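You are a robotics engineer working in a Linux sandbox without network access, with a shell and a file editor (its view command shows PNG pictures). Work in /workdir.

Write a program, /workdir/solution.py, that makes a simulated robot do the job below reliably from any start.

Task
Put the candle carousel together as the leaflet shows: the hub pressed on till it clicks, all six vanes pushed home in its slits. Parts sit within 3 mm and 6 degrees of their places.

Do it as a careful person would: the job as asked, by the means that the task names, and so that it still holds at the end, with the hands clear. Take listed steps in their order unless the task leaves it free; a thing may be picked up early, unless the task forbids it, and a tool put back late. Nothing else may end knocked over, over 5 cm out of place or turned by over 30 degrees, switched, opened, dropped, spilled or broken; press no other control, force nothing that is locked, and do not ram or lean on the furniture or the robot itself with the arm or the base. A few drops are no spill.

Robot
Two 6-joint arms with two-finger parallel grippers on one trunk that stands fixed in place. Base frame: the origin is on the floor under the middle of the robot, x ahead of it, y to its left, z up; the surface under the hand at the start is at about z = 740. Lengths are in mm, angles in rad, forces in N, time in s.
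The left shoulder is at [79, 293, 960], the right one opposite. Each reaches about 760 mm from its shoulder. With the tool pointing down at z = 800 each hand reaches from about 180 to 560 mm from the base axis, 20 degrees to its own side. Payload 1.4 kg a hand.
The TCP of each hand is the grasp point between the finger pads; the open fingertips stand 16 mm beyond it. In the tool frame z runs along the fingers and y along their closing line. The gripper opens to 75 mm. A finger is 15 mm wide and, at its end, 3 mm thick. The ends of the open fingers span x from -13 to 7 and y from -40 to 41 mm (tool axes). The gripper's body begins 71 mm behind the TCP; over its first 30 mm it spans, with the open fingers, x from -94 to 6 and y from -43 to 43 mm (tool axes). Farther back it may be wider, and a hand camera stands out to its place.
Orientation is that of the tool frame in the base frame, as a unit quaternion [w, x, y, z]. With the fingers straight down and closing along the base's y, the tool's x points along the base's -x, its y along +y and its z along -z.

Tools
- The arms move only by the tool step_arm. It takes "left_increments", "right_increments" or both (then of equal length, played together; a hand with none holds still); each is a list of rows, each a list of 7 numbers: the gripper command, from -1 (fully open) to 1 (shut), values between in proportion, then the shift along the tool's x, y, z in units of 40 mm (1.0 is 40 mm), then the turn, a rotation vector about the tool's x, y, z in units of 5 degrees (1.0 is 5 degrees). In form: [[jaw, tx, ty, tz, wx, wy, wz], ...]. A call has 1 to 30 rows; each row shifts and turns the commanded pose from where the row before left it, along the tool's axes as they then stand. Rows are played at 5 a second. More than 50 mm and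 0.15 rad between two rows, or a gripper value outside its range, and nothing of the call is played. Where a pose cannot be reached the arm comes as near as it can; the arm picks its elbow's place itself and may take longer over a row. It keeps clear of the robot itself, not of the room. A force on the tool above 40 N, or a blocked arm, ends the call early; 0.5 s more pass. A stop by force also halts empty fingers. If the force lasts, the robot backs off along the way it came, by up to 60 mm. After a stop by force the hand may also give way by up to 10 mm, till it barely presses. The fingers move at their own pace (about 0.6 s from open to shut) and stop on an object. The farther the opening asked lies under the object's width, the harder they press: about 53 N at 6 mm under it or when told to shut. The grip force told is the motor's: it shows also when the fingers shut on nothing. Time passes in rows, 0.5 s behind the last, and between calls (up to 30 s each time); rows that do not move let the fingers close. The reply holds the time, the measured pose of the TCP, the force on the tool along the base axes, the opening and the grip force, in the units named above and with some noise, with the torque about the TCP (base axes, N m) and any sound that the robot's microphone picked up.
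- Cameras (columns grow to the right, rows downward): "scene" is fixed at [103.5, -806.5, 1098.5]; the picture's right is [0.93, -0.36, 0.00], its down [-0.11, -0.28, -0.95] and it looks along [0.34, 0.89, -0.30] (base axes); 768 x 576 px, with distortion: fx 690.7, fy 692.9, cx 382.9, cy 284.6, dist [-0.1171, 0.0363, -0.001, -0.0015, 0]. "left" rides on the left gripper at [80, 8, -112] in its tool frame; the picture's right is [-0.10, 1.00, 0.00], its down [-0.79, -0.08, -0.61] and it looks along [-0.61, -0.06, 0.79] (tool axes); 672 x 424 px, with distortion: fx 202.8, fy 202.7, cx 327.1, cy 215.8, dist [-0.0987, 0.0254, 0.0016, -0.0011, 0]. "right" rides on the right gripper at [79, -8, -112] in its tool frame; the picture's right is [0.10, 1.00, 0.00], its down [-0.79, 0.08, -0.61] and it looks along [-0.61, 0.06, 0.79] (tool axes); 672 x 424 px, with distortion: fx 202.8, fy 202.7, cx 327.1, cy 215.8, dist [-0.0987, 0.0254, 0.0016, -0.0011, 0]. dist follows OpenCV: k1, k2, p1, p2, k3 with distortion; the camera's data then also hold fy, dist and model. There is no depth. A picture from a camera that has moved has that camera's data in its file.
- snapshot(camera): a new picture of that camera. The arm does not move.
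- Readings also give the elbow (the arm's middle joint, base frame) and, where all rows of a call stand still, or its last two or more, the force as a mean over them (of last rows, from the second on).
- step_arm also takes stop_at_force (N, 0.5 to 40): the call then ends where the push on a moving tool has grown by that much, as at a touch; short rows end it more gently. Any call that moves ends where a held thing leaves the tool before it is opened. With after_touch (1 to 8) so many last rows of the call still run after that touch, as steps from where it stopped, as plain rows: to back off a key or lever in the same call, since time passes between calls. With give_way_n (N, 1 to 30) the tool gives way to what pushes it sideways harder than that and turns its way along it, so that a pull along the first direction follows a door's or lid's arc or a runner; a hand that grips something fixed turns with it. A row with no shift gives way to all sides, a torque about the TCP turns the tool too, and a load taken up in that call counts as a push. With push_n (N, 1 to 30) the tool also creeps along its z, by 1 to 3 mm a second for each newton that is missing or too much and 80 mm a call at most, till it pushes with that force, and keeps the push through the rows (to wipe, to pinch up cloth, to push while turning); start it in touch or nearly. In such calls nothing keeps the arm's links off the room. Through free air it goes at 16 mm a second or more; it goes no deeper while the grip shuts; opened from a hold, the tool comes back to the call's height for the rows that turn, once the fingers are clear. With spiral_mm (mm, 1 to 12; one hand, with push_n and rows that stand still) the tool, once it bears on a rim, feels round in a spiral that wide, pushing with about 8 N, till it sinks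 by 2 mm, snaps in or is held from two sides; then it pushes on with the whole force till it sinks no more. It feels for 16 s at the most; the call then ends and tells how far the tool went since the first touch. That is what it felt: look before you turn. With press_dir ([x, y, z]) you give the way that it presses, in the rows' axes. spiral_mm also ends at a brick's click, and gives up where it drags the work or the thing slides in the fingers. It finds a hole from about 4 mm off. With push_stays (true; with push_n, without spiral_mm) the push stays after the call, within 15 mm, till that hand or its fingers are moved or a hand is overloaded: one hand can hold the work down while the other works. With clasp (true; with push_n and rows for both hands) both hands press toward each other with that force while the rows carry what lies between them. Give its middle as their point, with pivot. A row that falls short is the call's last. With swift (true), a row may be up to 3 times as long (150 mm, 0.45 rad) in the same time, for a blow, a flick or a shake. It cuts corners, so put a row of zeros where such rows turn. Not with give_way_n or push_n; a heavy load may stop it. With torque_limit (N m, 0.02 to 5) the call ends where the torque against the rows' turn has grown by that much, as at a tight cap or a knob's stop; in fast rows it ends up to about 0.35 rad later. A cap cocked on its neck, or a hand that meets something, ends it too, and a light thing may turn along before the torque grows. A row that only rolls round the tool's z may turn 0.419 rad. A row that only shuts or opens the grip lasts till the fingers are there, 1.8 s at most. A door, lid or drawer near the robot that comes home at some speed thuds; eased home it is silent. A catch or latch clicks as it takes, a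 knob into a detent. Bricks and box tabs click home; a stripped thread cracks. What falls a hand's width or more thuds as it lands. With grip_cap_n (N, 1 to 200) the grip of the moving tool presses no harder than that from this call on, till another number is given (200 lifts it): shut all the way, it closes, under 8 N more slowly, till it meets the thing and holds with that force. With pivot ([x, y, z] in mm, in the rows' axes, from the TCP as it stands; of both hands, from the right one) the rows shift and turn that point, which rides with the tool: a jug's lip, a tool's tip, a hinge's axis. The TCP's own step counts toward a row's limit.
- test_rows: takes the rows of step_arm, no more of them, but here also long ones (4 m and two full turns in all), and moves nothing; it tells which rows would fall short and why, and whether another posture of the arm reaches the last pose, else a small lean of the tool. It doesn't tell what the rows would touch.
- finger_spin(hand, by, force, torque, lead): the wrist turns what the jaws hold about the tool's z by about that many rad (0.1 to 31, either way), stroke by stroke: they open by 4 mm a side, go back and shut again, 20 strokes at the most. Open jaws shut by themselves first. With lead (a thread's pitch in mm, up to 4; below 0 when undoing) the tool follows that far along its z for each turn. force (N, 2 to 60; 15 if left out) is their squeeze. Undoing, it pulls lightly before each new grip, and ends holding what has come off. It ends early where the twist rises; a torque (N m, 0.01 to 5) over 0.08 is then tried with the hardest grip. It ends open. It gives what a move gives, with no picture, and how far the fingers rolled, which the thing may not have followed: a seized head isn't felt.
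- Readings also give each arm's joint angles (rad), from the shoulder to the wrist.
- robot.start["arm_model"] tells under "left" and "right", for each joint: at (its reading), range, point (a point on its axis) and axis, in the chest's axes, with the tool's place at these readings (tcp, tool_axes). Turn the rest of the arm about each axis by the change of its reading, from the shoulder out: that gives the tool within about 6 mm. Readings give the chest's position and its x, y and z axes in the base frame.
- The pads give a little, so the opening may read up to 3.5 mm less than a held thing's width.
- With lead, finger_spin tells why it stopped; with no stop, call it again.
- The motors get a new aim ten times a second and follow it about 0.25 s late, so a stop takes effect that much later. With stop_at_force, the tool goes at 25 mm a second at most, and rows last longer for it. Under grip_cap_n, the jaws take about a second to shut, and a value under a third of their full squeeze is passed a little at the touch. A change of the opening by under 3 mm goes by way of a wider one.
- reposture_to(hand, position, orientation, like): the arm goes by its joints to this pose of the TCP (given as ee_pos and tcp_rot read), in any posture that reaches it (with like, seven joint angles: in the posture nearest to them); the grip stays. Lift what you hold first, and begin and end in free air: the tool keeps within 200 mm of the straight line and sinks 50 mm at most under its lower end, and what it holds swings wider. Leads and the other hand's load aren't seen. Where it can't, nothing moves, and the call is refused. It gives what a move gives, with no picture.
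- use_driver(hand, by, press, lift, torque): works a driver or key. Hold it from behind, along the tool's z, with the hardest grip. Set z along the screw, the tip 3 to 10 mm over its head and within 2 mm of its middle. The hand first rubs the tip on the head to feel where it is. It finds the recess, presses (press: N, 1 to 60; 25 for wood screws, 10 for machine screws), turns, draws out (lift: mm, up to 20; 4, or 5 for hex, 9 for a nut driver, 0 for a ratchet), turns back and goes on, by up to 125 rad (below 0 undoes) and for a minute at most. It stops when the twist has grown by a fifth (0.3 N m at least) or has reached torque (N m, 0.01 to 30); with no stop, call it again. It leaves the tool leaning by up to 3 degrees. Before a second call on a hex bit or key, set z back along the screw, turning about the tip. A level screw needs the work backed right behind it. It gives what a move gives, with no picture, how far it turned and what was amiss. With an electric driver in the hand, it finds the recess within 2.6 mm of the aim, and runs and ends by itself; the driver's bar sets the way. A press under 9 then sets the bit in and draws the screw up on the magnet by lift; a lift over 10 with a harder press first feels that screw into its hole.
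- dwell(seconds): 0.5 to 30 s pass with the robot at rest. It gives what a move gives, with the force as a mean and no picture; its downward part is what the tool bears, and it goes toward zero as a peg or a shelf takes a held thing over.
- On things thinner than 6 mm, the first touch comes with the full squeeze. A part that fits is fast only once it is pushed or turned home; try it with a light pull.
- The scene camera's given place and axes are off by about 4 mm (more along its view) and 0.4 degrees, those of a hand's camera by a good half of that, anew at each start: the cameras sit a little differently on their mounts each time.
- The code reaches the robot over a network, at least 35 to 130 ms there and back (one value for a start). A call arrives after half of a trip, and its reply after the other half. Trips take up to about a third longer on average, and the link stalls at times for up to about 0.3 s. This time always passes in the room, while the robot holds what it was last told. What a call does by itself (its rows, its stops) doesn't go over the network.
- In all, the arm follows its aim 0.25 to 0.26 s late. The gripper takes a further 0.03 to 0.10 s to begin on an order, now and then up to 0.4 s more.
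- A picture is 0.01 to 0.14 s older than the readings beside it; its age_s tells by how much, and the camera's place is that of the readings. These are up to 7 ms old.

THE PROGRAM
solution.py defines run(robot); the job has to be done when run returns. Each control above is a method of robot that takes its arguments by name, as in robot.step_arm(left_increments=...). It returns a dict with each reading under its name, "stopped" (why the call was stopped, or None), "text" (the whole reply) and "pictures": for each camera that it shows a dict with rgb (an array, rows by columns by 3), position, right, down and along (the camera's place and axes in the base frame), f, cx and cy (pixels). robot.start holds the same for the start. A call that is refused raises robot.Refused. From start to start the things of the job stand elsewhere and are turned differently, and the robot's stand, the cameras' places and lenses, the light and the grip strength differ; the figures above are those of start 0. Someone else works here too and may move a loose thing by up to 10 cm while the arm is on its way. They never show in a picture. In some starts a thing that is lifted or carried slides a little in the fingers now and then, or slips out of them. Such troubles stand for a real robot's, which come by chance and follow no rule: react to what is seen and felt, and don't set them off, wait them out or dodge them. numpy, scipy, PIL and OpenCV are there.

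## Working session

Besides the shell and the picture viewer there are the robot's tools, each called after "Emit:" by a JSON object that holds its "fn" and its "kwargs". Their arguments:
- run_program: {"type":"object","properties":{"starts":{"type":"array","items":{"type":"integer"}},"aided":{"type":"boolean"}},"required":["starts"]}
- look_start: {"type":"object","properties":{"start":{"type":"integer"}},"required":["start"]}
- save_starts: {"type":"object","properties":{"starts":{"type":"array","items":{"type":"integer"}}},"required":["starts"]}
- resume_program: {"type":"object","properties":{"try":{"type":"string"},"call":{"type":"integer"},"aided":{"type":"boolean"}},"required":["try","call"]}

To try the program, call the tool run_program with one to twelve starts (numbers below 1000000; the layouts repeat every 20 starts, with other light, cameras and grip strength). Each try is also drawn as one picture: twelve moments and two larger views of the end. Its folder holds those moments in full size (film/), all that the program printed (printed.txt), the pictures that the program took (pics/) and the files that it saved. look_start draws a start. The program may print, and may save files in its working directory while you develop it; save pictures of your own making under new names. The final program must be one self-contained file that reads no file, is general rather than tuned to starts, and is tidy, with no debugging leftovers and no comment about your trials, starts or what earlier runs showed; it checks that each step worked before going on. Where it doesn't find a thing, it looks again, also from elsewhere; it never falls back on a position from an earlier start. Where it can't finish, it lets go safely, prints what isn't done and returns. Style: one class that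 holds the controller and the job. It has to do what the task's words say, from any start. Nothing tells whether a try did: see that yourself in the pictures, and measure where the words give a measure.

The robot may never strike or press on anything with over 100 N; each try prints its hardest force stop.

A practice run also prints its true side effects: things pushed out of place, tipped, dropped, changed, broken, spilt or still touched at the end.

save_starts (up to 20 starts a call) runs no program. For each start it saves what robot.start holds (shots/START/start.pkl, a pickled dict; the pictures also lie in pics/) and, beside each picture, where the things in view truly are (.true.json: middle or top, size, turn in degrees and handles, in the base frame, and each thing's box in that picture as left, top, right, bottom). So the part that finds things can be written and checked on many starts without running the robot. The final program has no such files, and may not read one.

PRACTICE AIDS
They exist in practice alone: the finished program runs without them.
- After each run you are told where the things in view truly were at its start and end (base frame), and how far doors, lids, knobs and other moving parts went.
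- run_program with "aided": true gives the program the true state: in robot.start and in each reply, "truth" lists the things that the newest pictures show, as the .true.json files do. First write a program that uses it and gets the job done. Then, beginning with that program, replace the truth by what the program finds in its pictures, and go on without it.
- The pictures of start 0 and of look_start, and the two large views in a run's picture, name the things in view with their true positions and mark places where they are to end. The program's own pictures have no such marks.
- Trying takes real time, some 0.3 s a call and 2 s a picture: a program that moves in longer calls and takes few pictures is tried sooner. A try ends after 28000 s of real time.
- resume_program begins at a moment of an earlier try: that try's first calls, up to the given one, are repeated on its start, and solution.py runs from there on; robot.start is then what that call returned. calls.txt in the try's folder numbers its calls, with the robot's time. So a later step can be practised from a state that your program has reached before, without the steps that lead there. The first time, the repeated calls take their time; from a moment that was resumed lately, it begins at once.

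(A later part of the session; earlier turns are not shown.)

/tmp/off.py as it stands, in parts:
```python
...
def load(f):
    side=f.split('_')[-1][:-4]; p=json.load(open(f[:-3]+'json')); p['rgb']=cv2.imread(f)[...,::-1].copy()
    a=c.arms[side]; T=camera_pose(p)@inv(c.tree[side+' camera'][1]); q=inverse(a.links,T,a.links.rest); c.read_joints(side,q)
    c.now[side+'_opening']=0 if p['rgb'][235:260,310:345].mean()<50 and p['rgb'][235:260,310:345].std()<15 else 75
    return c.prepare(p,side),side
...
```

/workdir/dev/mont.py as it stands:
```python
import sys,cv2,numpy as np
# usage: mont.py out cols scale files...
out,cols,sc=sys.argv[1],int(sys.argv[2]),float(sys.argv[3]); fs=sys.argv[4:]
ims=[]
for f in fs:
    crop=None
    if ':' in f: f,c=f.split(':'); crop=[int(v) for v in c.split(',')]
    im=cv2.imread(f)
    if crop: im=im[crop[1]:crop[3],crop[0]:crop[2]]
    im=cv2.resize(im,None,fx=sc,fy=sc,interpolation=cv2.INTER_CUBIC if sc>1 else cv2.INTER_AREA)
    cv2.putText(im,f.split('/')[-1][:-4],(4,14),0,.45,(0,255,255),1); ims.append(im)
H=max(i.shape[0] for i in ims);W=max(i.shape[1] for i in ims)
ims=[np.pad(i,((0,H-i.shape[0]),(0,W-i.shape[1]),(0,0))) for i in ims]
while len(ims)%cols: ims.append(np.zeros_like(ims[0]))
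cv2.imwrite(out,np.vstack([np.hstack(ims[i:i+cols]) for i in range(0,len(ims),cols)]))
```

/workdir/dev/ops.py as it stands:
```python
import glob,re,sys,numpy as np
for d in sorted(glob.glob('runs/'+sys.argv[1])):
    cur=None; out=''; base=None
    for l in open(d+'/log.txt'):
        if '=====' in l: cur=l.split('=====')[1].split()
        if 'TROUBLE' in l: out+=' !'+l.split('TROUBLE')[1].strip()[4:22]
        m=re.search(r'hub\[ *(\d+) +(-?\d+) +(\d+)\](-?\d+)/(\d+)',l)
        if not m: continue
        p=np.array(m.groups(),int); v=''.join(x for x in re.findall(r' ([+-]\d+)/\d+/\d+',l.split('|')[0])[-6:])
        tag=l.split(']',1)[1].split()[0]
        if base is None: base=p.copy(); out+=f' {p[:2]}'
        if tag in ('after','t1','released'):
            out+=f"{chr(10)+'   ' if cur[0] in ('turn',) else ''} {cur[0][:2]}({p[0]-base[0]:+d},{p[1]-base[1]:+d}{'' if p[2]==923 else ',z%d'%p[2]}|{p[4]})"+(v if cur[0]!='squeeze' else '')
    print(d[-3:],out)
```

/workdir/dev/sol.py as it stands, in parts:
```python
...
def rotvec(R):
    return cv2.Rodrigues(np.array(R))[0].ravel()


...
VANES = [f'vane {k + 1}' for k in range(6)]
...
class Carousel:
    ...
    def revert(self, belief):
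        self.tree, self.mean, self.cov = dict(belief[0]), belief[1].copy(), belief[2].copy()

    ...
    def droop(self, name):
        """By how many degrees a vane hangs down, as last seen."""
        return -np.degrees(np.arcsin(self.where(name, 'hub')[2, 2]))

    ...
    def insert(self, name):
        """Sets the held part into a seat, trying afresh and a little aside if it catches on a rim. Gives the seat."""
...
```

```bash
cd /workdir; python3 dev/ops.py '024_*' | grep -v "^1.. " | cut -c1-260; for d in runs/024_start18{2,3,4,5,7,9}; do echo $d; sed -n '/place finial/,/===== inspect/p' $d/log.txt | grep -E "push|watch|entered|released|steer|DONE" | sed 's/hub\[[^]]*\]//' | cut -c1-170; done
```

```text
    tu(-1,+0|0)-2-2-2-2-2-2 le(+0,+0|0)+5-3-2+2-2-2 le(+0,+0|0)+4-2+4+2-2+4 le(+0,+0|0)+2+2+2+1+3+2 fi(+1,+0|0)+1+1+1+0+2+2 in(+1,+0|0)+1+1+1+0+2+2
    tu(+0,+0|0)-3-3-3-3-2-3 le(+1,+1|0)-1-2+4-1-2+6 le(+1,+1|0)-2+4+1-2+2+4 le(+1,+0|0)+2+3+1+2+1+3 fi(+1,+0|0)+2+3+1+2+1+3 in(+1,+0|0)+2+3+1+2+1+3
    tu(+1,-1|0)-2-2-1-2-2-2 le(+1,-2|0)+5-3-3+3-3-3 le(+0,-2|0)+4-2+3+2-2+3 le(+0,-2|0)+3+3+2+1+5+2 fi(+1,-2|0)+3+2+1+1+4+2 in(+1,-2|0)+3+2+1+1+4+2
    tu(-1,-1|0)-2-2-2-2-2-2 le(+0,-2|0)-2-2+6-2-2+4 le(-1,-1|0)-3+3+3-3+2+1 le(+0,+0|0)+2+2+2+3+1+0 fi(+0,-1|0)+2+1+1+3+1+0 in(+0,-1|0)+2+1+1+3+1+0
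    tu(-1,+0|0)-2-2-2-2-2-2 le(+0,-1|0)-2-2+3-2-2+5 le(+0,+0|0)-2+4+2-2+3+3 le(+1,-1|0)+3+3+1+4+2+2 fi(+0,-1|0)+4+3+1+4+2+2 in(+0,-1|0)+4+3+1+4+2+2
    tu(-1,+0|0)-2-2-2-2-2-2 le(-2,-1|0)-2-2+4-2-2+5 le(-1,-1|0)-2+3+2-2+3+4 le(-1,+0|0)+3+2+2+4+2+3 fi(-1,+0|0)+2+1+1+3+1+1 in(-1,+0|0)+2+1+1+3+1+1
    tu(+0,-1|0)-2-2-2-2-2-2 le(-1,-1|0)-2+4-2-2+5-3 le(-1,-1|0)+4+3-2+2+4-2 le(-1,-1|0)+3+2+5+2+3+4 fi(-1,-1|0)+3+2+4+1+2+3 in(-1,-1|0)+3+2+4+1+2+3
    tu(+0,-1|0)-2-2-2-2-2-2 le(+0,+0|0)-3+4-3-3+4-3 le(+0,+0|0)+3+3-2+2+3-2 le(+0,+0|0)+2+2+3+1+2+3 fi(+0,-1|0)+1+1+2+0+1+2 in(+0,-1|0)+1+1+2+0+1+2
    tu(-1,+0|0)-3-2-3-3-3-3 le(+0,+0|0)-3-2+4-2-2+4 le(+0,+0|0)-2+4+4-2+3+3 le(+0,+0|0)+3+2+2+4+2+2 fi(-1,+1|0)+2+1+1+2+1+0 in(-1,+1|0)+2+1+1+2+1+0
    tu(+0,+0|0)-2-2-3-2-3-2 le(+1,+0|0)-2+2-3-2+4-2 le(+0,-1|0)+1+1-3+4+2-3 le(+0,-1|0)+0+1+3+2+1+4 fi(+0,+0|0)+0+1+3+2+1+4 in(+0,+0|0)+0+1+3+2+1+4
    tu(+0,-1|0)-3+0+2+0+0+3 le(-1,-1|0)-3+6+1+0+5+2 le(+1,-2|0)+2+3+0+3+2+1 le(+0,-2|0)+1+3+3+2+2+4 in(+0,-2|0)+1+3+3+2+2+4
runs/024_start182
[724 t995]   steer 3 [-0.2 -0.1  0.2] 0.3deg
[732 t1001]   steer 6 [ 0.2 -0.5  1.5] 0.3deg
[736 t1005]   push 7.9/1.8 5.9/1.3 2.9/1.4 0.6/0.5 
[738 t1005]   watch finial [ 0.1 -0.1  0.1  0.3  0.2  0.1] hub [ 0.3 -0.8] 
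[738 t1005]   entered -167/0 +1/25/53 +1/26/54 +1/26/52 +0/27/53 +2/25/53 +2/25/54
[738 t1005]   pushed -167/0 +1/25/53 +1/26/54 +1/26/52 +0/27/53 +2/25/53 +2/25/54
[740 t1010]   released -167/0 +1/27/53 +1/28/54 +1/27/52 +0/29/52 +2/27/53 +2/27/54
[742 t1010]   DONE finial [ 0.  -0.   0.1  0.3  0.6 -0.1] ar[429 68 824]-79/0 fi[429 68 946]-123/0 hu[430 68 923]-167/0
runs/024_start183
[763 t1054]   steer 7 [ 1.2 -0.1  0.7] 0.3deg
[768 t1058]   steer 3 [-0.1  0.5 -0.1] 0.2deg
[772 t1062]   push 7.0/0.5 4.7/0.6 2.3/0.8 1.2/0.4 
[774 t1062]   watch finial [ 0.3 -0.2  1.   0.1 -0.3 -0. ] hub [-0.1  1.2] 
[774 t1062]   entered -107/0 +2/25/53 +2/25/53 +1/27/52 +2/26/53 +1/26/54 +2/25/54
[774 t1062]   pushed -107/0 +2/25/53 +2/25/53 +1/27/52 +2/26/53 +1/26/54 +2/25/54
[776 t1067]   released -107/0 +2/26/53 +3/27/53 +1/28/52 +2/27/53 +1/27/53 +3/26/54
[778 t1067]   DONE finial [ 0.1 -0.1  0.1  0.1  0.1 -0. ] ar[449 48 824]-81/0 fi[450 48 946]-77/0 hu[450 48 923]-107/0
runs/024_start184
[748 t1032]   steer 3 [-0.7  0.7 -1.3] 0.3deg
[751 t1034]   steer 1 [-0.1 -0.2  1. ] 0.1deg
[755 t1038]   push 8.4/0.6 6.0/0.3 2.8/0.2 -0.2/0.6 
[757 t1038]   watch finial [ 0.1 -0.2  0.1  0.4  0.2  0.3] hub [ 0.5 -1.4] 
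[757 t1038]   entered -167/0 +3/24/53 +2/25/53 +1/26/53 +1/27/54 +4/24/54 +2/26/54
[757 t1038]   pushed -167/0 +3/24/53 +2/25/53 +1/26/53 +1/27/54 +4/24/54 +2/26/54
[759 t1042]   released -167/0 +3/26/54 +2/27/53 +1/28/52 +1/28/52 +4/25/53 +2/27/53
[761 t1042]   DONE finial [ 0.  -0.1  0.3  0.1  0.3 -0.2] ar[442 81 824]90/0 fi[442 80 946]-122/0 hu[443 80 923]-167/0
runs/024_start185
[724 t977]   steer 1 [-1.5  0.1  2.2] 0.3deg
[727 t978]   steer 1 [-0.4  0.1 -0. ] 0.3deg
[730 t981]   push 7.0/0.4 4.4/0.1 1.3/0.6 
[732 t981]   watch finial [-0.1 -0.1  1.1 -0.3 -0.2  0. ] hub [0.6 1.6] 
[732 t981]   entered -106/0 +2/25/53 +1/25/54 +2/25/54 +3/24/54 +1/27/53 +0/27/52
[732 t981]   pushed -106/0 +2/25/53 +1/25/54 +2/25/54 +3/24/54 +1/27/53 +0/27/52
[734 t986]   released -106/0 +2/26/53 +1/27/53 +1/27/54 +3/26/54 +1/28/53 +0/28/52
[736 t986]   DONE finial [-0.  -0.   0.1  0.4 -0.1 -0. ] ar[398 73 824]51/0 fi[398 74 946]-91/0 hu[398 73 923]-106/0
runs/024_start187
[817 t1104]   steer 1 [-1.  -0.4  0.6] 0.3deg
[825 t1110]   steer 6 [-0.7  0.3 -0.5] 0.1deg
[830 t1116]   push 8.1/1.7 7.0/0.8 6.6/0.7 3.2/2.8@2 0.5/0.6 
[832 t1116]   watch finial [-0.3 -0.   0.2 -0.   0.  -0. ] hub [-1.5  0.1] 
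[832 t1116]   entered -107/0 +2/25/53 +1/26/53 +1/27/54 +3/25/53 +1/27/53 +2/26/53
[832 t1116]   pushed -107/0 +2/25/53 +1/26/53 +1/27/54 +3/25/53 +1/27/53 +2/26/53
[834 t1120]   released -107/0 +2/27/53 +1/28/53 +1/28/53 +3/27/53 +1/28/52 +1/28/53
[836 t1120]   DONE finial [-0.1  0.   0.2 -0.2 -0.5  0. ] ar[445 57 824]-100/0 fi[445 58 946]-91/0 hu[445 58 923]-107/0
runs/024_start189
[673 t914]   steer 2 [-1.   0.6  0.3] 0.1deg
[677 t917]   steer 2 [-0.2  0.1 -1. ] 0.1deg
[682 t922]   push 8.0/0.8 5.7/0.8 3.9/1.2 2.3/1.1 0.8/1.0 
[684 t922]   watch finial [0.1 0.4 0.6 0.  0.  0.3] hub [ 0.9 -0.6] 
[684 t922]   entered -47/0 +1/27/54 +1/27/53 +2/25/53 +0/26/53 +1/25/52 +2/24/53
[684 t922]   pushed -47/0 +1/27/54 +1/27/53 +2/25/53 +0/26/53 +1/25/52 +2/24/53
[686 t926]   released -47/0 +1/28/53 +1/28/53 +2/27/53 +0/28/53 +1/27/52 +2/26/53
[688 t926]   DONE finial [-0.   0.1  0.2 -0.2 -0.1  0.2] ar[392 34 824]-100/0 fi[393 34 946]-78/0 hu[392 34 923]-47/0
```

```bash
cd /workdir && P=runs/025_start198/pics; python3 dev/mont.py v/m.png 3 1 $P/745_left.png $P/760_left.png $P/764_left.png $P/746_right.png $P/761_right.png $P/765_right.png; cat dev/dim.json | head -c 1500; cat dev/droop.py | head -40
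```

```text
{"b_r": 85, "b_h": 20.80939298257522, "b_ch": 0.26825027290700015, "b_c0": 3.9999275958844565, "m_x": 50.22987914434444, "m_a": 6.41869044397047, "m_b": 6.358796984308531, "c_hole": 2.555715849723116, "cup_y": 64.32788431409324, "cup_r": 11.751136779436472, "cup_h": 35.23728277381383, "cup_in": 7.168259212182641, "fl_r": 15.817634896430521, "fl_h": 2.0791700590336637, "rod": 2.3988326557494357, "pl_0": 17.509023891882368, "pl_1": 21.885174621727355, "pl_r": 34, "bead_r": 6.696323122393966, "bead_0": 78.33619725250415, "bead_1": 102.49125453750736, "bead_c": 3.2007161818827927, "tree_d": 21.05844178189377, "tree_a": 119.9977447764599, "tree_r": 10.762950998793277, "tree_h": 62.75707211887651, "tree_r2": 8.342920517603956, "tree_z2": 36.14623350618224, "tree_r3": 5.470078080756188, "tree_z3": 49.48405048175091, "a_in": 42.35645580203975, "a_out": 58, "a_t": 5.743797279176699, "a_c": 87.40193847104612, "k_x": 13.514742053729307, "k_y": 9.010867526276101, "k_0": 126.91826819880318, "k_hole": 6.194403093961979, "dot_r": 2.476239313079222, "dot_0": 36.94354294532795, "dot_1": 62.01197586279447, "dot_2": 87.17306842103346, "dot_a": 28.417591758888527, "dot_b": 57.22152970441674, "dot_d": 50.09258915443286, "can_r": 7, "can_h": 56.47629299228852, "can_t": 64.50016966364299, "can_tr": 1.9332810587419642, "f_r0": 5.731854875448727, "f_r": 7.986769469069022, "f_z1": 11.859529870981552, "f_z2": 20.159884449275342, "f_r2": 8.339691136075812, "f_r3": 5.801687754127148, "f_z3": 27.297133185import pickle,glob,sys,numpy as np
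np.set_printoptions(precision=1,suppress=True,linewidth=200)
def rows(run):
    for f in sorted(glob.glob(run+'/lk_*.pkl')):
        d=pickle.load(open(f,'rb')); T=d['truth']; H=[t for t in T if t['name'].endswith('hub') and t['centre'][2]>900]
        if not H: continue
        h=H[0]; V={}
        for t in T:
            if t['name'].endswith('vane') and t['centre'][2]>900 and np.hypot(*np.subtract(t['centre'],h['centre'])[:2])<58:
                a=t['yaw']-h['yaw']; k=int(round(a/60))%6; V[k]=((a+30)%60-30,t['centre'][2]-h['centre'][2],np.ptp(t['foot_top_z']),t['tilt'])
        yield int(f[-8:-4]),d['now']['time_s'],h['tilt'],V,d
if __name__=='__main__':
  for run in sys.argv[1:]:
    last=None
    for c,t,tilt,V,d in rows('runs/'+run):
        held=[n for n,(p,_) in d['after'][0].items() if p=='right' and n.startswith('vane')]
        s=f'tilt{tilt} '+' '.join(f'{k}:{v[0]:+.0f}/{v[1]:.0f}/{v[2]:.0f}' for k,v in sorted(V.items()))
        if V and s!=last: print(c,f't{t:.0f}',s,held)
        last=s
```

View /workdir/v/m.png

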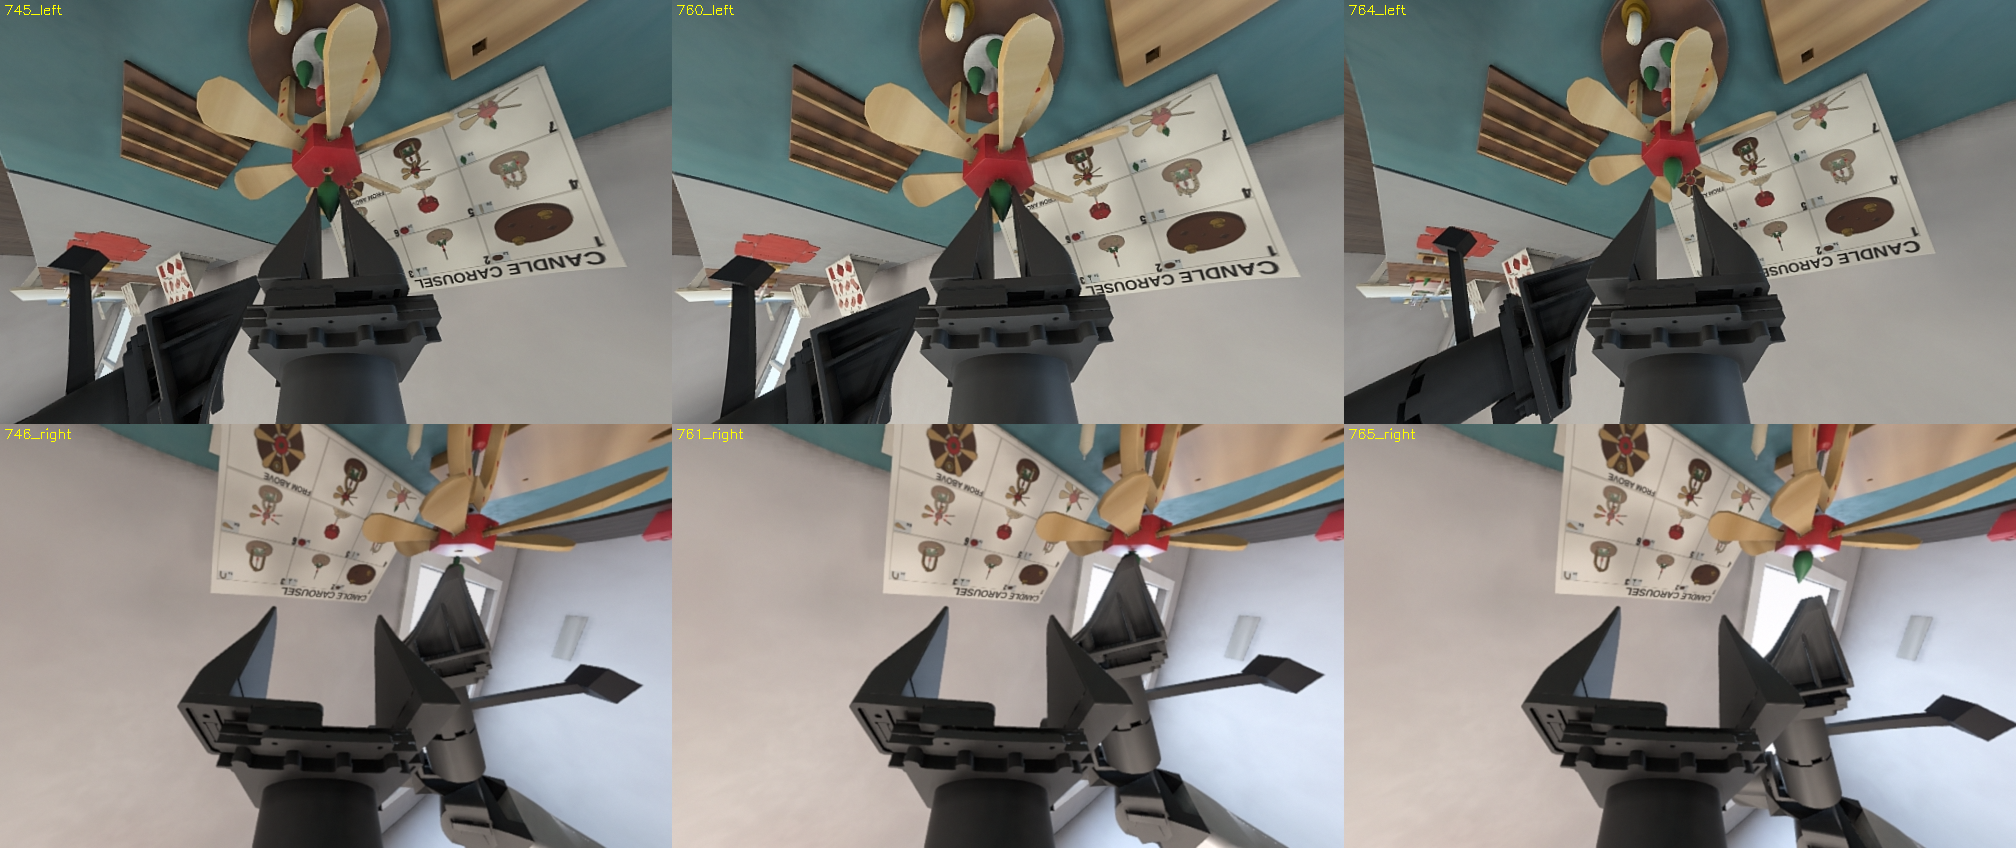

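```bash
cd /workdir && for n in 182 184 185 187; do echo $n; python3 dev/droop.py 024_start$n | tail -14; done; python3 - <<'E'
import pickle,glob
d=pickle.load(open(sorted(glob.glob('/workdir/runs/024_start182/lk_*.pkl'))[-1],'rb'))
for t in d['truth']:
    if t['name'].endswith(('vane','hub','finial')): print(t)
E
```

```text
182
521 t691 tilt0 0:-3/-4/31 1:-3/-4/31 2:+0/0/22 3:-1/-3/28 4:-2/-3/29 5:-2/-4/30 ['vane 6']
522 t691 tilt0 0:-3/-4/31 1:-3/-4/31 2:+0/0/22 3:-1/-3/28 4:-2/-3/29 5:-3/-4/30 ['vane 6']
527 t696 tilt2 0:-3/-5/32 1:-3/-4/31 2:+1/0/22 3:-3/-2/27 4:-3/-4/30 5:-3/-5/32 ['vane 6']
528 t696 tilt2 0:-2/-5/32 1:-3/-4/31 2:+1/0/22 3:-3/-2/27 4:-3/-4/30 5:-2/-5/32 ['vane 6']
532 t702 tilt0 0:-2/-4/30 1:-3/-4/30 2:+1/-2/26 3:-2/-4/30 4:-2/-4/30 5:-2/-4/30 []
553 t733 tilt0 0:-2/-4/30 1:-3/-4/30 2:+0/-3/27 3:-2/-4/30 4:-2/-3/29 5:-2/-3/29 []
570 t761 tilt0 0:-3/-4/29 1:-3/-4/30 2:-2/-3/28 3:-2/-3/29 4:-3/-4/30 5:-3/-4/30 []
587 t791 tilt0 0:-2/-4/30 1:-2/-4/31 2:-2/-3/29 3:-2/-3/29 4:-2/-3/29 5:-2/-3/29 []
608 t821 tilt0 0:-2/-4/30 1:-2/-4/31 2:-2/-3/29 3:-2/-3/29 4:-2/-4/29 5:-2/-3/29 []
627 t849 tilt0 0:+5/0/23 1:-3/-4/31 2:-2/-4/29 3:+2/-2/26 4:-2/-3/29 5:-2/-3/29 []
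643 t876 tilt0 0:+4/-1/24 1:-2/-4/31 2:+4/-1/24 3:+2/-2/26 4:-2/-4/29 5:+4/-1/24 []
677 t924 tilt0 0:+2/-2/25 1:+2/-2/26 2:+2/-2/25 3:+1/-2/27 4:+3/-1/24 5:+2/-1/25 []
737 t1005 tilt0 0:+1/-2/25 1:+1/-2/26 2:+1/-2/26 3:+0/-3/27 4:+2/-2/25 5:+2/-2/25 []
741 t1010 tilt0 0:+1/-2/27 1:+1/-3/28 2:+1/-3/27 3:+0/-3/29 4:+2/-2/27 5:+2/-2/27 []
184
568 t751 tilt0 0:-2/-4/30 1:-2/-3/29 2:+1/0/21 3:-2/-3/29 4:-2/-4/30 5:-2/-4/30 ['vane 6']
569 t751 tilt0 0:-2/-4/30 1:-2/-3/29 2:+1/1/21 3:-2/-3/29 4:-2/-4/30 5:-2/-4/30 ['vane 6']
575 t757 tilt1 0:-2/-4/31 1:-2/-3/29 2:+2/0/21 3:-2/-3/28 4:-2/-4/30 5:-2/-5/32 ['vane 6']
580 t764 tilt0 0:-2/-4/30 1:-2/-3/29 2:+4/0/23 3:-2/-3/29 4:-2/-4/29 5:-2/-4/30 []
599 t793 tilt0 0:-2/-4/29 1:-2/-4/29 2:+2/-2/26 3:-2/-4/29 4:-2/-3/29 5:-2/-3/29 []
618 t828 tilt0 0:-2/-3/29 1:-2/-3/29 2:+1/-3/27 3:+0/-3/28 4:-2/-4/29 5:-2/-3/29 []
636 t859 tilt0 0:-2/-3/29 1:-2/-3/29 2:-1/-3/28 3:-2/-4/30 4:-2/-4/30 5:-2/-3/29 []
660 t892 tilt0 0:-2/-3/29 1:-2/-3/29 2:-1/-3/28 3:-2/-4/30 4:-2/-4/30 5:-2/-4/29 []
676 t916 tilt0 0:+5/0/22 1:-3/-3/29 2:-3/-4/30 3:+3/-2/25 4:-3/-4/30 5:-3/-3/29 []
697 t948 tilt0 0:+4/-1/23 1:-2/-4/29 2:+3/-1/25 3:+2/-2/25 4:-2/-3/29 5:+3/-1/24 []
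715 t979 tilt0 0:+3/-1/24 1:+3/-2/25 2:+2/-2/26 3:+1/-2/26 4:+5/-1/23 5:+2/-2/25 []
756 t1038 tilt0 0:+3/-1/24 1:+2/-2/25 2:+1/-2/26 3:+1/-3/27 4:+4/-1/24 5:+2/-2/26 []
757 t1038 tilt0 0:+3/-1/24 1:+2/-2/25 2:+1/-2/27 3:+1/-3/27 4:+4/-1/24 5:+2/-2/26 []
760 t1042 tilt0 0:+3/-2/26 1:+2/-3/27 2:+1/-3/28 3:+1/-3/28 4:+4/-2/25 5:+2/-3/27 []
185
570 t731 tilt2 0:-2/-5/32 2:-1/-1/26 3:-3/-3/28 4:-3/-5/31 5:-2/-6/33 ['vane 6']
571 t731 tilt2 0:-2/-5/32 2:-2/-1/26 3:-3/-3/28 4:-3/-5/31 5:-2/-6/33 ['vane 6']
577 t737 tilt4 0:-2/-4/32 1:+1/1/23 2:-3/-1/25 3:-3/-3/27 4:-3/-6/33 5:-3/-7/35 ['vane 6']
582 t743 tilt0 0:-2/-3/29 1:+1/-2/26 2:-2/-3/29 3:-2/-4/30 4:-2/-4/30 5:-2/-4/30 []
601 t771 tilt0 0:-2/-3/29 1:-1/-3/28 2:-2/-3/29 3:-2/-3/29 4:-2/-4/30 5:-2/-4/30 []
618 t800 tilt0 0:-3/-3/29 1:-3/-3/29 2:-1/-3/28 3:-2/-4/30 4:-3/-4/30 5:-2/-3/29 []
635 t831 tilt0 0:-2/-4/30 1:-2/-4/29 2:-2/-3/29 3:-2/-3/29 4:-2/-3/29 5:-2/-4/30 []
656 t858 tilt0 0:-2/-4/30 1:-2/-3/28 2:-2/-3/29 3:-2/-4/29 4:-2/-4/30 5:-2/-4/30 []
673 t884 tilt0 0:-2/-4/30 1:-2/-3/29 2:+6/0/22 3:-2/-3/29 4:-2/-4/30 5:+4/-1/25 []
687 t906 tilt0 0:-3/-4/30 1:+3/-1/23 2:+3/-1/23 3:-3/-4/29 4:+2/-2/25 5:+1/-2/27 []
702 t932 tilt0 0:+2/-1/25 1:+2/-2/25 2:+2/-2/25 3:+3/-1/24 4:+1/-2/27 5:+0/-2/27 []
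731 t981 tilt0 0:+2/-2/25 1:+1/-2/25 2:+2/-2/25 3:+3/-1/24 4:+1/-3/27 5:+0/-3/27 []
732 t981 tilt0 0:+2/-2/25 1:+1/-2/25 2:+1/-2/25 3:+3/-1/25 4:+1/-3/27 5:+0/-3/27 []
735 t986 tilt0 0:+2/-2/26 1:+1/-2/27 2:+1/-3/27 3:+3/-2/26 4:+1/-3/28 5:+0/-3/28 []
187
613 t789 tilt0 0:-2/-3/29 2:-1/-3/28 3:-2/-4/30 4:-2/-4/30 5:-2/-4/30 ['vane 6']
626 t803 tilt0 0:-2/-3/29 1:+1/0/22 2:-1/-3/28 3:-2/-4/30 4:-2/-4/30 5:-2/-4/30 ['vane 6']
632 t808 tilt2 0:-2/-3/30 1:+2/0/22 2:-2/-2/27 3:-2/-4/30 4:-2/-6/33 5:-2/-5/32 ['vane 6']
640 t818 tilt0 0:-2/-3/29 1:+4/-1/24 2:-2/-4/29 3:-2/-4/30 4:-2/-4/30 5:-2/-4/30 []
669 t859 tilt0 0:-2/-4/30 1:+2/-2/27 2:-2/-4/30 3:-2/-3/29 4:-2/-3/29 5:-2/-4/29 []
690 t896 tilt0 0:-3/-4/30 1:+0/-3/28 2:-1/-3/28 3:-2/-4/29 4:-3/-4/29 5:-2/-3/29 []
706 t925 tilt0 0:-2/-4/30 1:-1/-3/28 2:-2/-3/29 3:-2/-3/29 4:-2/-4/29 5:-2/-4/30 []
729 t957 tilt0 0:-2/-3/29 1:-2/-3/29 2:-2/-4/29 3:-2/-4/30 4:-2/-4/29 5:-2/-3/29 []
749 t988 tilt0 0:-2/-4/30 1:-2/-3/29 2:+4/-1/24 3:-2/-3/29 4:-2/-4/29 5:+5/-1/23 []
763 t1012 tilt0 0:-2/-4/30 1:+3/-1/24 2:+2/-2/25 3:-2/-3/29 4:+3/-1/24 5:+4/-1/24 []
790 t1053 tilt0 0:+3/-1/25 1:+2/-2/25 2:+2/-2/26 3:+4/-1/24 4:+2/-2/26 5:+3/-2/25 []
831 t1116 tilt0 0:+2/-2/25 1:+1/-2/26 2:+1/-3/27 3:+3/-2/25 4:+1/-3/27 5:+2/-2/26 []
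832 t1116 tilt0 0:+2/-2/26 1:+1/-2/26 2:+1/-3/27 3:+3/-2/26 4:+1/-3/27 5:+1/-2/26 []
835 t1120 tilt0 0:+2/-2/27 1:+1/-3/28 2:+1/-3/28 3:+3/-3/27 4:+1/-3/28 5:+1/-3/28 []
{'name': 'finial', 'centre': [429.0, 68.0, 946.0], 'size': [17.0, 17.0, 38.0], 'yaw': -123.0, 'tilt': 0, 'foot_top_z': [927.0, 965.0]}
{'name': 'carousel vane', 'centre': [414.0, 16.0, 920.0], 'size': [83.0, 32.0, 4.0], 'yaw': -106.0, 'tilt': 35, 'foot_top_z': [906.0, 934.0]}
{'name': 'carousel vane', 'centre': [444.0, 119.0, 921.0], 'size': [83.0, 32.0, 4.0], 'yaw': 75.0, 'tilt': 35, 'foot_top_z': [907.0, 934.0]}
{'name': 'carousel vane', 'centre': [378.0, 56.0, 921.0], 'size': [83.0, 32.0, 4.0], 'yaw': -166.0, 'tilt': 35, 'foot_top_z': [907.0, 934.0]}
{'name': 'carousel vane', 'centre': [481.0, 80.0, 920.0], 'size': [83.0, 32.0, 4.0], 'yaw': 13.0, 'tilt': 35, 'foot_top_z': [905.0, 934.0]}
{'name': 'carousel vane', 'centre': [393.0, 107.0, 921.0], 'size': [83.0, 32.0, 4.0], 'yaw': 135.0, 'tilt': 35, 'foot_top_z': [907.0, 934.0]}
{'name': 'carousel vane', 'centre': [466.0, 30.0, 920.0], 'size': [83.0, 32.0, 4.0], 'yaw': -46.0, 'tilt': 35, 'foot_top_z': [907.0, 934.0]}
{'name': 'slotted hub', 'centre': [430.0, 68.0, 923.0], 'size': [48.0, 55.0, 24.0], 'yaw': -167.0, 'tilt': 0, 'foot_top_z': [911.0, 935.0]}
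```

```bash
cd /workdir && cat > /tmp/n5.py <<'E'
import sys,glob,pickle; sys.path.insert(0,'/workdir/dev')
from sol import *; import show
np.set_printoptions(precision=1,suppress=True,linewidth=200)
def six(T): return np.r_[T[:3, 3], np.degrees(rotvec(T[:3, :3]))]
for run in sorted(glob.glob('/workdir/runs/'+sys.argv[1])):
    c=show.ck(sorted(glob.glob(run+'/ck_*.pkl'))[0]); k0=int(glob.glob(run+'/ck_*pickfinial.pkl')[0].split('ck_')[1][:4]); print(run[-3:])
    for f in sorted(glob.glob(run+'/lk_*.pkl')):
        if int(f[-8:-4])<k0: continue
        d=pickle.load(open(f,'rb')); c.revert(d['after']); c.arms=d['arms']
        if d['pic']['camera'][0]=='r': print('  ',f[-8:-4],int(d['now']['time_s']),c.tree['finial'][0],np.array([c.droop(v) for v in VANES]))
E
python3 /tmp/n5.py '024_start18[2-7]'
```

```text
182
   0678 923 block [3.  2.3 1.9 1.7 3.4 2.2]
   0721 991 left [2.6 2.2 1.9 1.6 3.3 2.2]
   0726 994 left [2.7 2.2 1.9 1.6 3.3 2.2]
   0738 1005 left [3.3 2.8 2.7 1.7 3.8 2.9]
   0742 1009 hub [4.8 4.  3.9 2.8 4.7 3.9]
   0755 1035 hub [4.6 3.9 3.9 3.  5.1 3.9]
183
   0718 982 block [2.6 1.8 3.  2.4 3.4 2.2]
   0756 1046 left [2.3 1.8 3.  2.5 3.4 2. ]
   0765 1054 left [2.4 1.8 3.  2.5 3.4 2. ]
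   0774 1062 left [2.9 2.3 3.3 2.4 3.6 2.6]
   0778 1066 hub [3.8 3.1 4.2 3.5 4.6 3.3]
   0785 1084 hub [3.6 3.1 4.3 4.1 4.7 3.3]
184
   0716 978 block [2.4 1.5 2.6 0.8 3.3 2.6]
   0745 1028 left [2.3 1.8 2.4 0.9 3.2 2.8]
   0750 1032 left [2.3 1.8 2.3 0.8 3.2 2.8]
   0757 1037 left [2.8 2.3 3.  0.8 3.4 3.2]
   0761 1042 hub [4.4 3.5 3.9 2.  4.6 4.2]
   0771 1064 hub [4.1 3.5 4.9 2.6 4.9 4.1]
185
   0703 932 block [2.3 3.  2.8 1.3 2.4 3. ]
   0723 974 left [2.2 3.1 2.9 1.4 2.7 2.7]
   0726 976 left [2.2 3.2 2.8 1.4 2.7 2.7]
   0732 981 left [2.6 3.6 3.3 1.2 3.3 3.1]
   0736 985 hub [3.9 4.6 4.3 2.1 4.2 4.1]
   0743 1003 hub [3.6 4.5 4.6 3.  3.8 4. ]
186
   0727 1000 block [2.  2.8 2.8 1.3 3.4 2.7]
   0744 1041 left [1.9 2.9 2.8 1.5 3.6 2.5]
   0748 1044 left [1.9 2.9 2.7 1.5 3.6 2.5]
   0759 1054 left [2.1 3.1 3.1 1.4 3.7 2.8]
   0763 1059 hub [3.1 4.  3.9 2.3 4.7 3.7]
   0776 1085 hub [2.8 3.7 3.9 3.  4.4 3.7]
187
   0791 1052 block [2.2 2.5 3.  1.1 3.2 2.7]
   0816 1101 left [2.4 2.6 2.8 1.2 3.3 2.7]
   0819 1103 left [2.5 2.6 2.8 1.2 3.3 2.8]
   0832 1115 left [3.4 3.3 3.5 1.5 3.8 3.4]
   0836 1120 hub [4.5 4.4 4.6 3.  5.  4.6]
   0846 1141 hub [4.3 4.3 4.9 3.2 4.7 4.6]
```

```bash
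cd /workdir && cat > /tmp/n6.py <<'E'
import sys,glob,pickle,numpy as np
for run in sorted(glob.glob('/workdir/runs/'+sys.argv[1])):
    out=[]; last=None
    for f in sorted(glob.glob(run+'/lk_*.pkl')):
        d=pickle.load(open(f,'rb')); T=d['truth']; H=[t for t in T if t['name'].endswith('hub') and t['centre'][2]>900]
        if not H or H[0]['tilt']>0: continue
        h=H[0]; V=[t for t in T if t['name'].endswith('vane') and t['centre'][2]>900 and np.hypot(*np.subtract(t['centre'],h['centre'])[:2])<56]
        tree=d['after'][0]; held=[n for n,(p,_) in tree.items() if p in('left','right') and 'camera' not in n]
        if len(V)<2 or any('vane' in x for x in held): continue
        Hh=np.array([(t['yaw']-h['yaw']+30)%60-30 for t in V]); D=np.degrees(np.arcsin((np.array([np.ptp(t['foot_top_z']) for t in V])-21.6)/83))
        key=(len(V),tree['finial'][0][0],round(float(np.mean(.82*D+.574*Hh)),1),round(float(np.mean(.574*D-.82*Hh)),1))
        if key!=last: out.append('%d%s:%.1f/%.1f'%key)
        last=key
    print(run[-12:],' '.join(out[-int(sys.argv[2]):]))
E
python3 /tmp/n6.py '024_*' 12; python3 /tmp/n6.py '018_*' 6;  python3 /tmp/n6.py '022_*' 9; python3 /tmp/n6.py '020_*' 6
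```

```text
024_start182 5b:3.4/4.8 6b:3.4/4.4 6b:3.2/4.5 6b:2.9/5.3 6b:3.3/4.8 6b:3.3/2.7 6b:3.6/0.5 6b:3.3/-0.2 6l:3.3/-0.2 6l:3.0/0.7 6h:4.0/1.4
024_start183 5b:3.4/3.8 6b:3.4/3.6 6b:3.3/4.2 6b:3.3/4.4 6b:2.8/5.4 6b:3.9/1.9 6b:3.4/0.9 6b:3.3/-0.2 6l:3.3/-0.2 6l:3.3/0.2 6h:4.1/0.4
024_start184 5b:3.3/3.8 6b:3.2/3.5 6b:3.1/3.8 6b:3.2/3.7 6b:3.2/4.5 6b:3.0/2.9 6b:3.2/0.6 6b:3.4/-0.9 6l:3.4/-0.9 6l:3.4/-0.3 6l:3.5/-0.2 6h:4.2/0.3
024_start185 4b:3.5/4.3 6b:3.3/4.2 6b:3.2/4.5 6b:2.9/4.9 6b:3.2/4.7 6b:3.5/2.1 6b:2.9/1.4 6b:3.2/0.2 6l:3.2/0.2 6l:3.1/0.3 6l:3.1/0.5 6h:3.8/1.0
024_start186 5b:3.4/3.6 6b:3.5/3.5 6b:3.3/4.0 6b:3.3/4.4 6b:3.2/4.7 6b:3.3/2.3 6b:3.4/0.8 6b:3.7/-0.4 6l:3.7/-0.4 6l:3.5/-0.4 6h:4.4/-0.2
024_start187 6b:3.4/3.6 6b:3.4/4.0 6b:3.0/4.4 6b:3.2/4.5 6b:3.1/4.6 6b:3.3/2.1 6b:3.3/0.7 6b:3.6/-0.8 6l:3.6/-0.8 6l:3.4/0.4 6l:3.5/0.6 6h:4.3/1.2
024_start188 5b:2.8/5.1 6b:3.4/4.0 6b:2.9/4.9 6b:3.3/4.6 6b:3.2/4.7 6b:3.2/2.2 6b:3.4/0.5 6b:3.6/-1.3 6l:3.6/-1.3 6l:3.5/-0.6 6l:3.6/-0.3 6h:4.3/-0.0
024_start189 6b:3.2/3.5 6b:2.7/4.7 6b:3.1/4.0 6b:3.3/4.6 6b:3.2/4.7 6b:3.0/2.9 6b:3.4/0.9 6b:3.1/-0.5 6l:3.1/-0.5 6l:3.0/0.7 6l:3.2/0.8 6h:3.9/1.3
024_start190 5b:3.5/4.4 6b:3.5/4.1 6b:2.9/5.1 6b:3.3/4.6 6b:3.2/4.7 6b:2.8/5.4 6b:3.2/2.4 6b:3.5/0.4 6b:3.5/-0.6 6l:3.5/-0.6 6h:4.2/1.5
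024_start191 6b:3.0/5.0 6b:3.2/4.5 6b:3.0/5.0 6b:3.2/2.9 6b:3.2/1.8 6b:3.4/0.1 6l:3.4/0.1 6l:3.1/0.1 6h:4.0/0.6 6h:3.7/2.2 6h:4.1/0.6 6h:4.2/-0.1
018_start124 6b:2.8/5.4 6b:3.2/4.7 6b:3.1/4.6 6l:3.1/4.6 6l:3.2/4.7 6h:3.4/4.8
018_start125 4b:3.3/3.3 6b:3.2/4.7 6b:3.3/4.8 6l:3.3/4.8 6h:3.6/5.0
018_start126 6b:3.2/4.3 6b:3.1/4.6 6b:3.0/4.8 6l:3.0/4.8 6l:3.2/4.9 6h:2.9/5.7
018_start127 6b:3.3/4.2 6b:3.3/4.4 6b:2.7/5.3 6b:3.2/4.7 6l:3.2/4.7 6h:3.3/4.8
018_start128 6b:3.2/4.5 6b:2.9/5.3 6b:3.1/4.6 6l:3.1/4.6 6l:3.3/4.8 6h:3.3/4.8
018_start129 6b:2.9/4.8 6b:3.2/4.5 6b:3.1/4.6 6b:3.2/4.7 6l:3.2/4.7 6h:3.2/4.7
018_start130 6b:3.0/4.7 6b:2.8/5.4 6b:3.1/4.6 6b:3.2/4.7 6l:3.2/4.7 6h:3.3/4.8
018_start131 6b:2.8/5.6 6b:3.4/4.8 6b:3.3/4.8 6l:3.3/4.8 6h:3.2/4.9
018_start132 6b:3.3/4.6 6b:3.4/4.8 6b:3.3/4.8 6l:3.3/4.8 6l:3.1/4.6 6h:3.4/4.8
018_start133 6b:3.3/4.8 6b:3.2/4.9 6b:2.7/5.5 6l:2.7/5.5 6l:2.8/5.6 6h:2.9/5.7
018_start134 6b:3.3/5.0 6b:3.3/4.8 6b:3.4/4.8 6b:3.3/4.8 6l:3.3/4.8 6h:3.5/5.3
018_start135 5b:2.9/4.7
022_start160 6h:3.9/2.1 6h:3.9/1.3 6h:4.0/1.2 6h:4.1/1.0 6h:3.8/0.6 6h:3.8/0.8 6h:4.2/-0.5 6h:4.2/-1.3 6h:4.3/-0.0
022_start161 6h:3.8/2.3 6h:3.9/1.5 6h:3.9/0.9 6h:3.8/0.8 6h:4.0/1.0 6h:4.1/1.7 6h:4.1/1.0 6h:4.1/0.6 6h:3.9/0.7
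022_start162 6h:3.7/2.4 6h:4.0/1.4 6h:3.8/1.9 6h:4.0/1.4 6h:4.2/0.9 6h:4.1/0.4 6h:4.0/1.0 6h:4.0/1.2 6h:3.5/2.5
022_start163 6h:3.8/2.5 6h:3.7/1.6 6h:4.1/1.7 6h:3.9/1.5 6h:4.4/-0.4 6h:4.3/-0.0 6h:3.7/0.4 6h:4.0/0.2 6h:4.1/0.0
022_start164 6h:3.2/3.5 6h:3.8/1.7 6h:4.1/1.0 6h:3.6/1.7 6h:4.2/0.7 6h:4.3/1.0 6h:3.9/1.1 6h:3.9/0.7 6h:4.3/0.2
022_start165 6h:3.6/3.4 6h:3.6/1.9 6h:3.9/1.7 6h:3.7/2.0 6h:3.7/2.2 6h:3.7/1.8 6h:4.1/1.2 6h:3.9/0.7 6h:4.1/0.4
022_start166 6h:3.4/3.2 6h:3.9/1.5 6h:4.0/1.6 6h:3.6/1.7 6h:3.9/0.9 6h:4.0/1.0 6h:3.9/0.9 6h:3.8/1.0 6h:3.7/2.4
022_start167 6h:3.4/3.8 6h:4.0/1.8 6h:3.9/2.1 6h:4.2/0.9 6h:3.8/0.2 6h:4.0/1.4 6h:4.3/0.4 6h:3.6/0.7 6h:4.2/0.3
022_start168 6h:3.5/3.1 6h:3.6/1.9 6h:3.9/1.9 6h:3.9/1.7 6h:3.6/1.9 6h:3.6/2.7 6h:4.3/1.0 6h:4.3/0.4 6h:4.3/-0.4
022_start169 6b:3.0/4.7 6b:3.3/4.4 6b:3.2/4.7 6b:2.9/3.2 6b:3.4/1.2 6b:3.4/1.4 6l:3.4/1.4 6l:3.3/2.5 6h:3.4/4.4
020_start136 6b:3.2/4.7 6l:3.2/4.7 6h:2.9/5.7 6h:3.2/5.5 6h:2.8/6.0 6h:3.2/5.5
020_start137 6b:3.4/4.6 6l:3.4/4.6 6h:2.8/5.6 6h:3.1/5.7 6h:3.2/5.5 6h:3.0/5.6
020_start138 6b:3.1/4.8 6l:3.1/4.8 6l:3.0/5.0 6h:2.8/5.6 6h:3.1/5.7 6h:3.1/5.5
020_start139 6b:2.8/5.6 6l:2.8/5.6 6l:2.7/5.5 6h:2.7/5.5 6h:3.1/5.5 6h:2.9/5.3
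020_start140 6l:2.8/5.6 6l:2.7/5.5 6h:2.9/5.7 6h:3.1/5.7 6h:3.1/5.9 6h:2.7/5.9
020_start141 6b:3.2/4.5 6l:3.2/4.5 6h:3.3/4.8 6h:3.2/5.7 6h:3.2/5.5 6h:3.3/5.4
020_start142 6b:3.2/4.7 6b:3.1/4.6 6l:3.1/4.6 6l:3.2/4.7 6h:3.3/4.8 6h:3.0/5.8
020_start143 6b:2.7/5.5 6b:3.3/4.8 6l:3.3/4.8 6h:3.3/4.8 6h:3.1/5.5 6h:3.3/5.6
020_start144 6l:3.1/4.4 6l:3.3/4.8 6h:3.2/4.9 6h:3.2/5.5 6h:3.0/5.8 6h:3.2/5.3
020_start145 6l:2.7/5.5 6l:2.8/5.6 6h:2.7/5.5 6h:2.7/6.3 6h:3.1/5.7 6h:2.9/5.7
020_start146 6l:2.8/4.8 6l:2.8/5.0 6h:2.9/5.3 6h:3.2/5.7 6h:3.0/5.6 6h:3.1/5.5
020_start147 6b:3.3/4.4 6b:3.2/4.7 6l:3.2/4.7 6h:2.9/5.7 6h:3.2/5.5 6h:3.1/5.7
```

```bash
cd /workdir; P=runs/025_start198/pics; python3 dev/mont.py v/m.png 4 .72 $(for n in 807_right 813_right 918_right 925_right 809_left 814_left 921_left 927_left 1013_right 1023_right 1016_left 1024_left; do echo $P/$n.png; done); for n in 675_right 684_right 807_right 813_right 823_right 832_right 918_right 925_right 1013_right 1023_right 809_left 814_left 921_left 927_left; do python3 -c "
import json;d=json.load(open('$P/$n.json'));print('$n',d['position'],d['along'])"; done; grep -h stances runs/024_*/log.txt | grep -E "45,|50," | sed 's/.*stances//' | awk 'NR%3==1||NR%3==0' | head -24
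```

```text
675_right [460.4, -50.4, 931.1] [0.6479, 0.7615, 0.0204]
684_right [450.2, -65.3, 937.7] [0.6527, 0.7575, 0.014]
807_right [460.3, -48.1, 930.0] [0.6486, 0.7606, 0.0287]
813_right [448.6, -62.9, 941.0] [0.6515, 0.7586, 0.0127]
823_right [479.3, -62.2, 918.4] [0.5028, 0.8553, 0.1247]
832_right [474.0, -79.1, 924.8] [0.5019, 0.856, 0.1242]
918_right [463.2, -46.5, 930.3] [0.6252, 0.7801, 0.0242]
925_right [451.8, -61.8, 941.6] [0.6303, 0.7764, 0.0083]
1013_right [453.6, -35.4, 942.5] [0.7, 0.7096, -0.081]
1023_right [438.1, -48.5, 950.0] [0.7003, 0.709, -0.0834]
809_left [256.9, 46.0, 973.6] [0.9623, -0.0041, -0.2719]
814_left [240.6, 47.8, 988.7] [0.9678, -0.0011, -0.2519]
921_left [262.9, 51.5, 986.6] [0.9315, -0.0745, -0.3561]
927_left [245.9, 242.9, 1099.1] [0.7898, -0.2552, -0.5578]
 [('r', '5', 4, (1, 50, 40, -44)), ('l', '2', -176, (-1, 45, 15, 28))] 2s
 [('l', '4', 69, (-1, 50, 40, 68)), ('r', '1', -111, (-1, 45, 15, 28))] 1s
 [('r', '5', 3, (1, 50, 40, -44)), ('l', '2', -177, (-1, 45, 15, 28))] 1s
 [('l', '4', 70, (-1, 50, 40, 60)), ('r', '1', -110, (-1, 45, 15, 36))] 1s
 [('r', '5', 5, (1, 50, 40, -44)), ('l', '2', -175, (-1, 45, 15, 28))] 2s
 [('l', '4', 71, (-1, 50, 40, 68)), ('r', '1', -109, (-1, 45, 15, 36))] 2s
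 [('r', '5', 4, (1, 45, 15, -20)), ('l', '2', -176, (-1, 45, 15, 28))] 2s
 [('l', '4', 71, (-1, 50, 40, 60)), ('r', '1', -109, (-1, 45, 15, 28))] 1s
 [('r', '5', 4, (1, 50, 40, -44)), ('l', '2', -176, (-1, 45, 15, 28))] 1s
 [('l', '4', 70, (-1, 50, 40, 60)), ('r', '1', -110, (-1, 45, 15, 28))] 2s
 [('r', '5', 3, (1, 45, 28, -28)), ('l', '2', -177, (-1, 45, 15, 28))] 1s
 [('l', '4', 71, (-1, 50, 40, 68)), ('r', '1', -109, (-1, 45, 15, 28))] 1s
 [('r', '5', 4, (1, 45, 15, -12)), ('l', '2', -176, (1, 45, 15, 20))] 1s
 [('l', '4', 72, (-1, 50, 40, 52)), ('r', '1', -108, (-1, 45, 15, 28))] 2s
 [('r', '5', -35, (1, 0, 25)), ('l', '2', 145, (1, 0, 10))] 0s
 [('r', '6', -52, (1, 45, 15, 20)), ('l', '3', 128, (-1, 45, 15, 28))] 4s
 [('l', '4', 71, (-1, 50, 40, 60)), ('r', '1', -109, (-1, 45, 15, 28))] 2s
 [('r', '6', -54, (1, 45, 15, 20)), ('l', '3', 126, (-1, 45, 15, 28))] 1s
 [('l', '4', 69, (-1, 50, 40, 68)), ('r', '1', -111, (-1, 45, 15, 28))] 1s
 [('r', '6', -53, (1, 45, 15, 20)), ('l', '3', 127, (-1, 45, 15, 28))] 2s
 [('l', '4', 69, (-1, 50, 40, 60)), ('r', '1', -111, (-1, 45, 15, 28))] 1s
 [('r', '6', -50, (1, 45, 15, 20)), ('l', '3', 130, (-1, 45, 15, 28))] 2s
 [('l', '4', 74, (-1, 50, 40, 60)), ('r', '1', -106, (-1, 45, 15, 28))] 1s
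```

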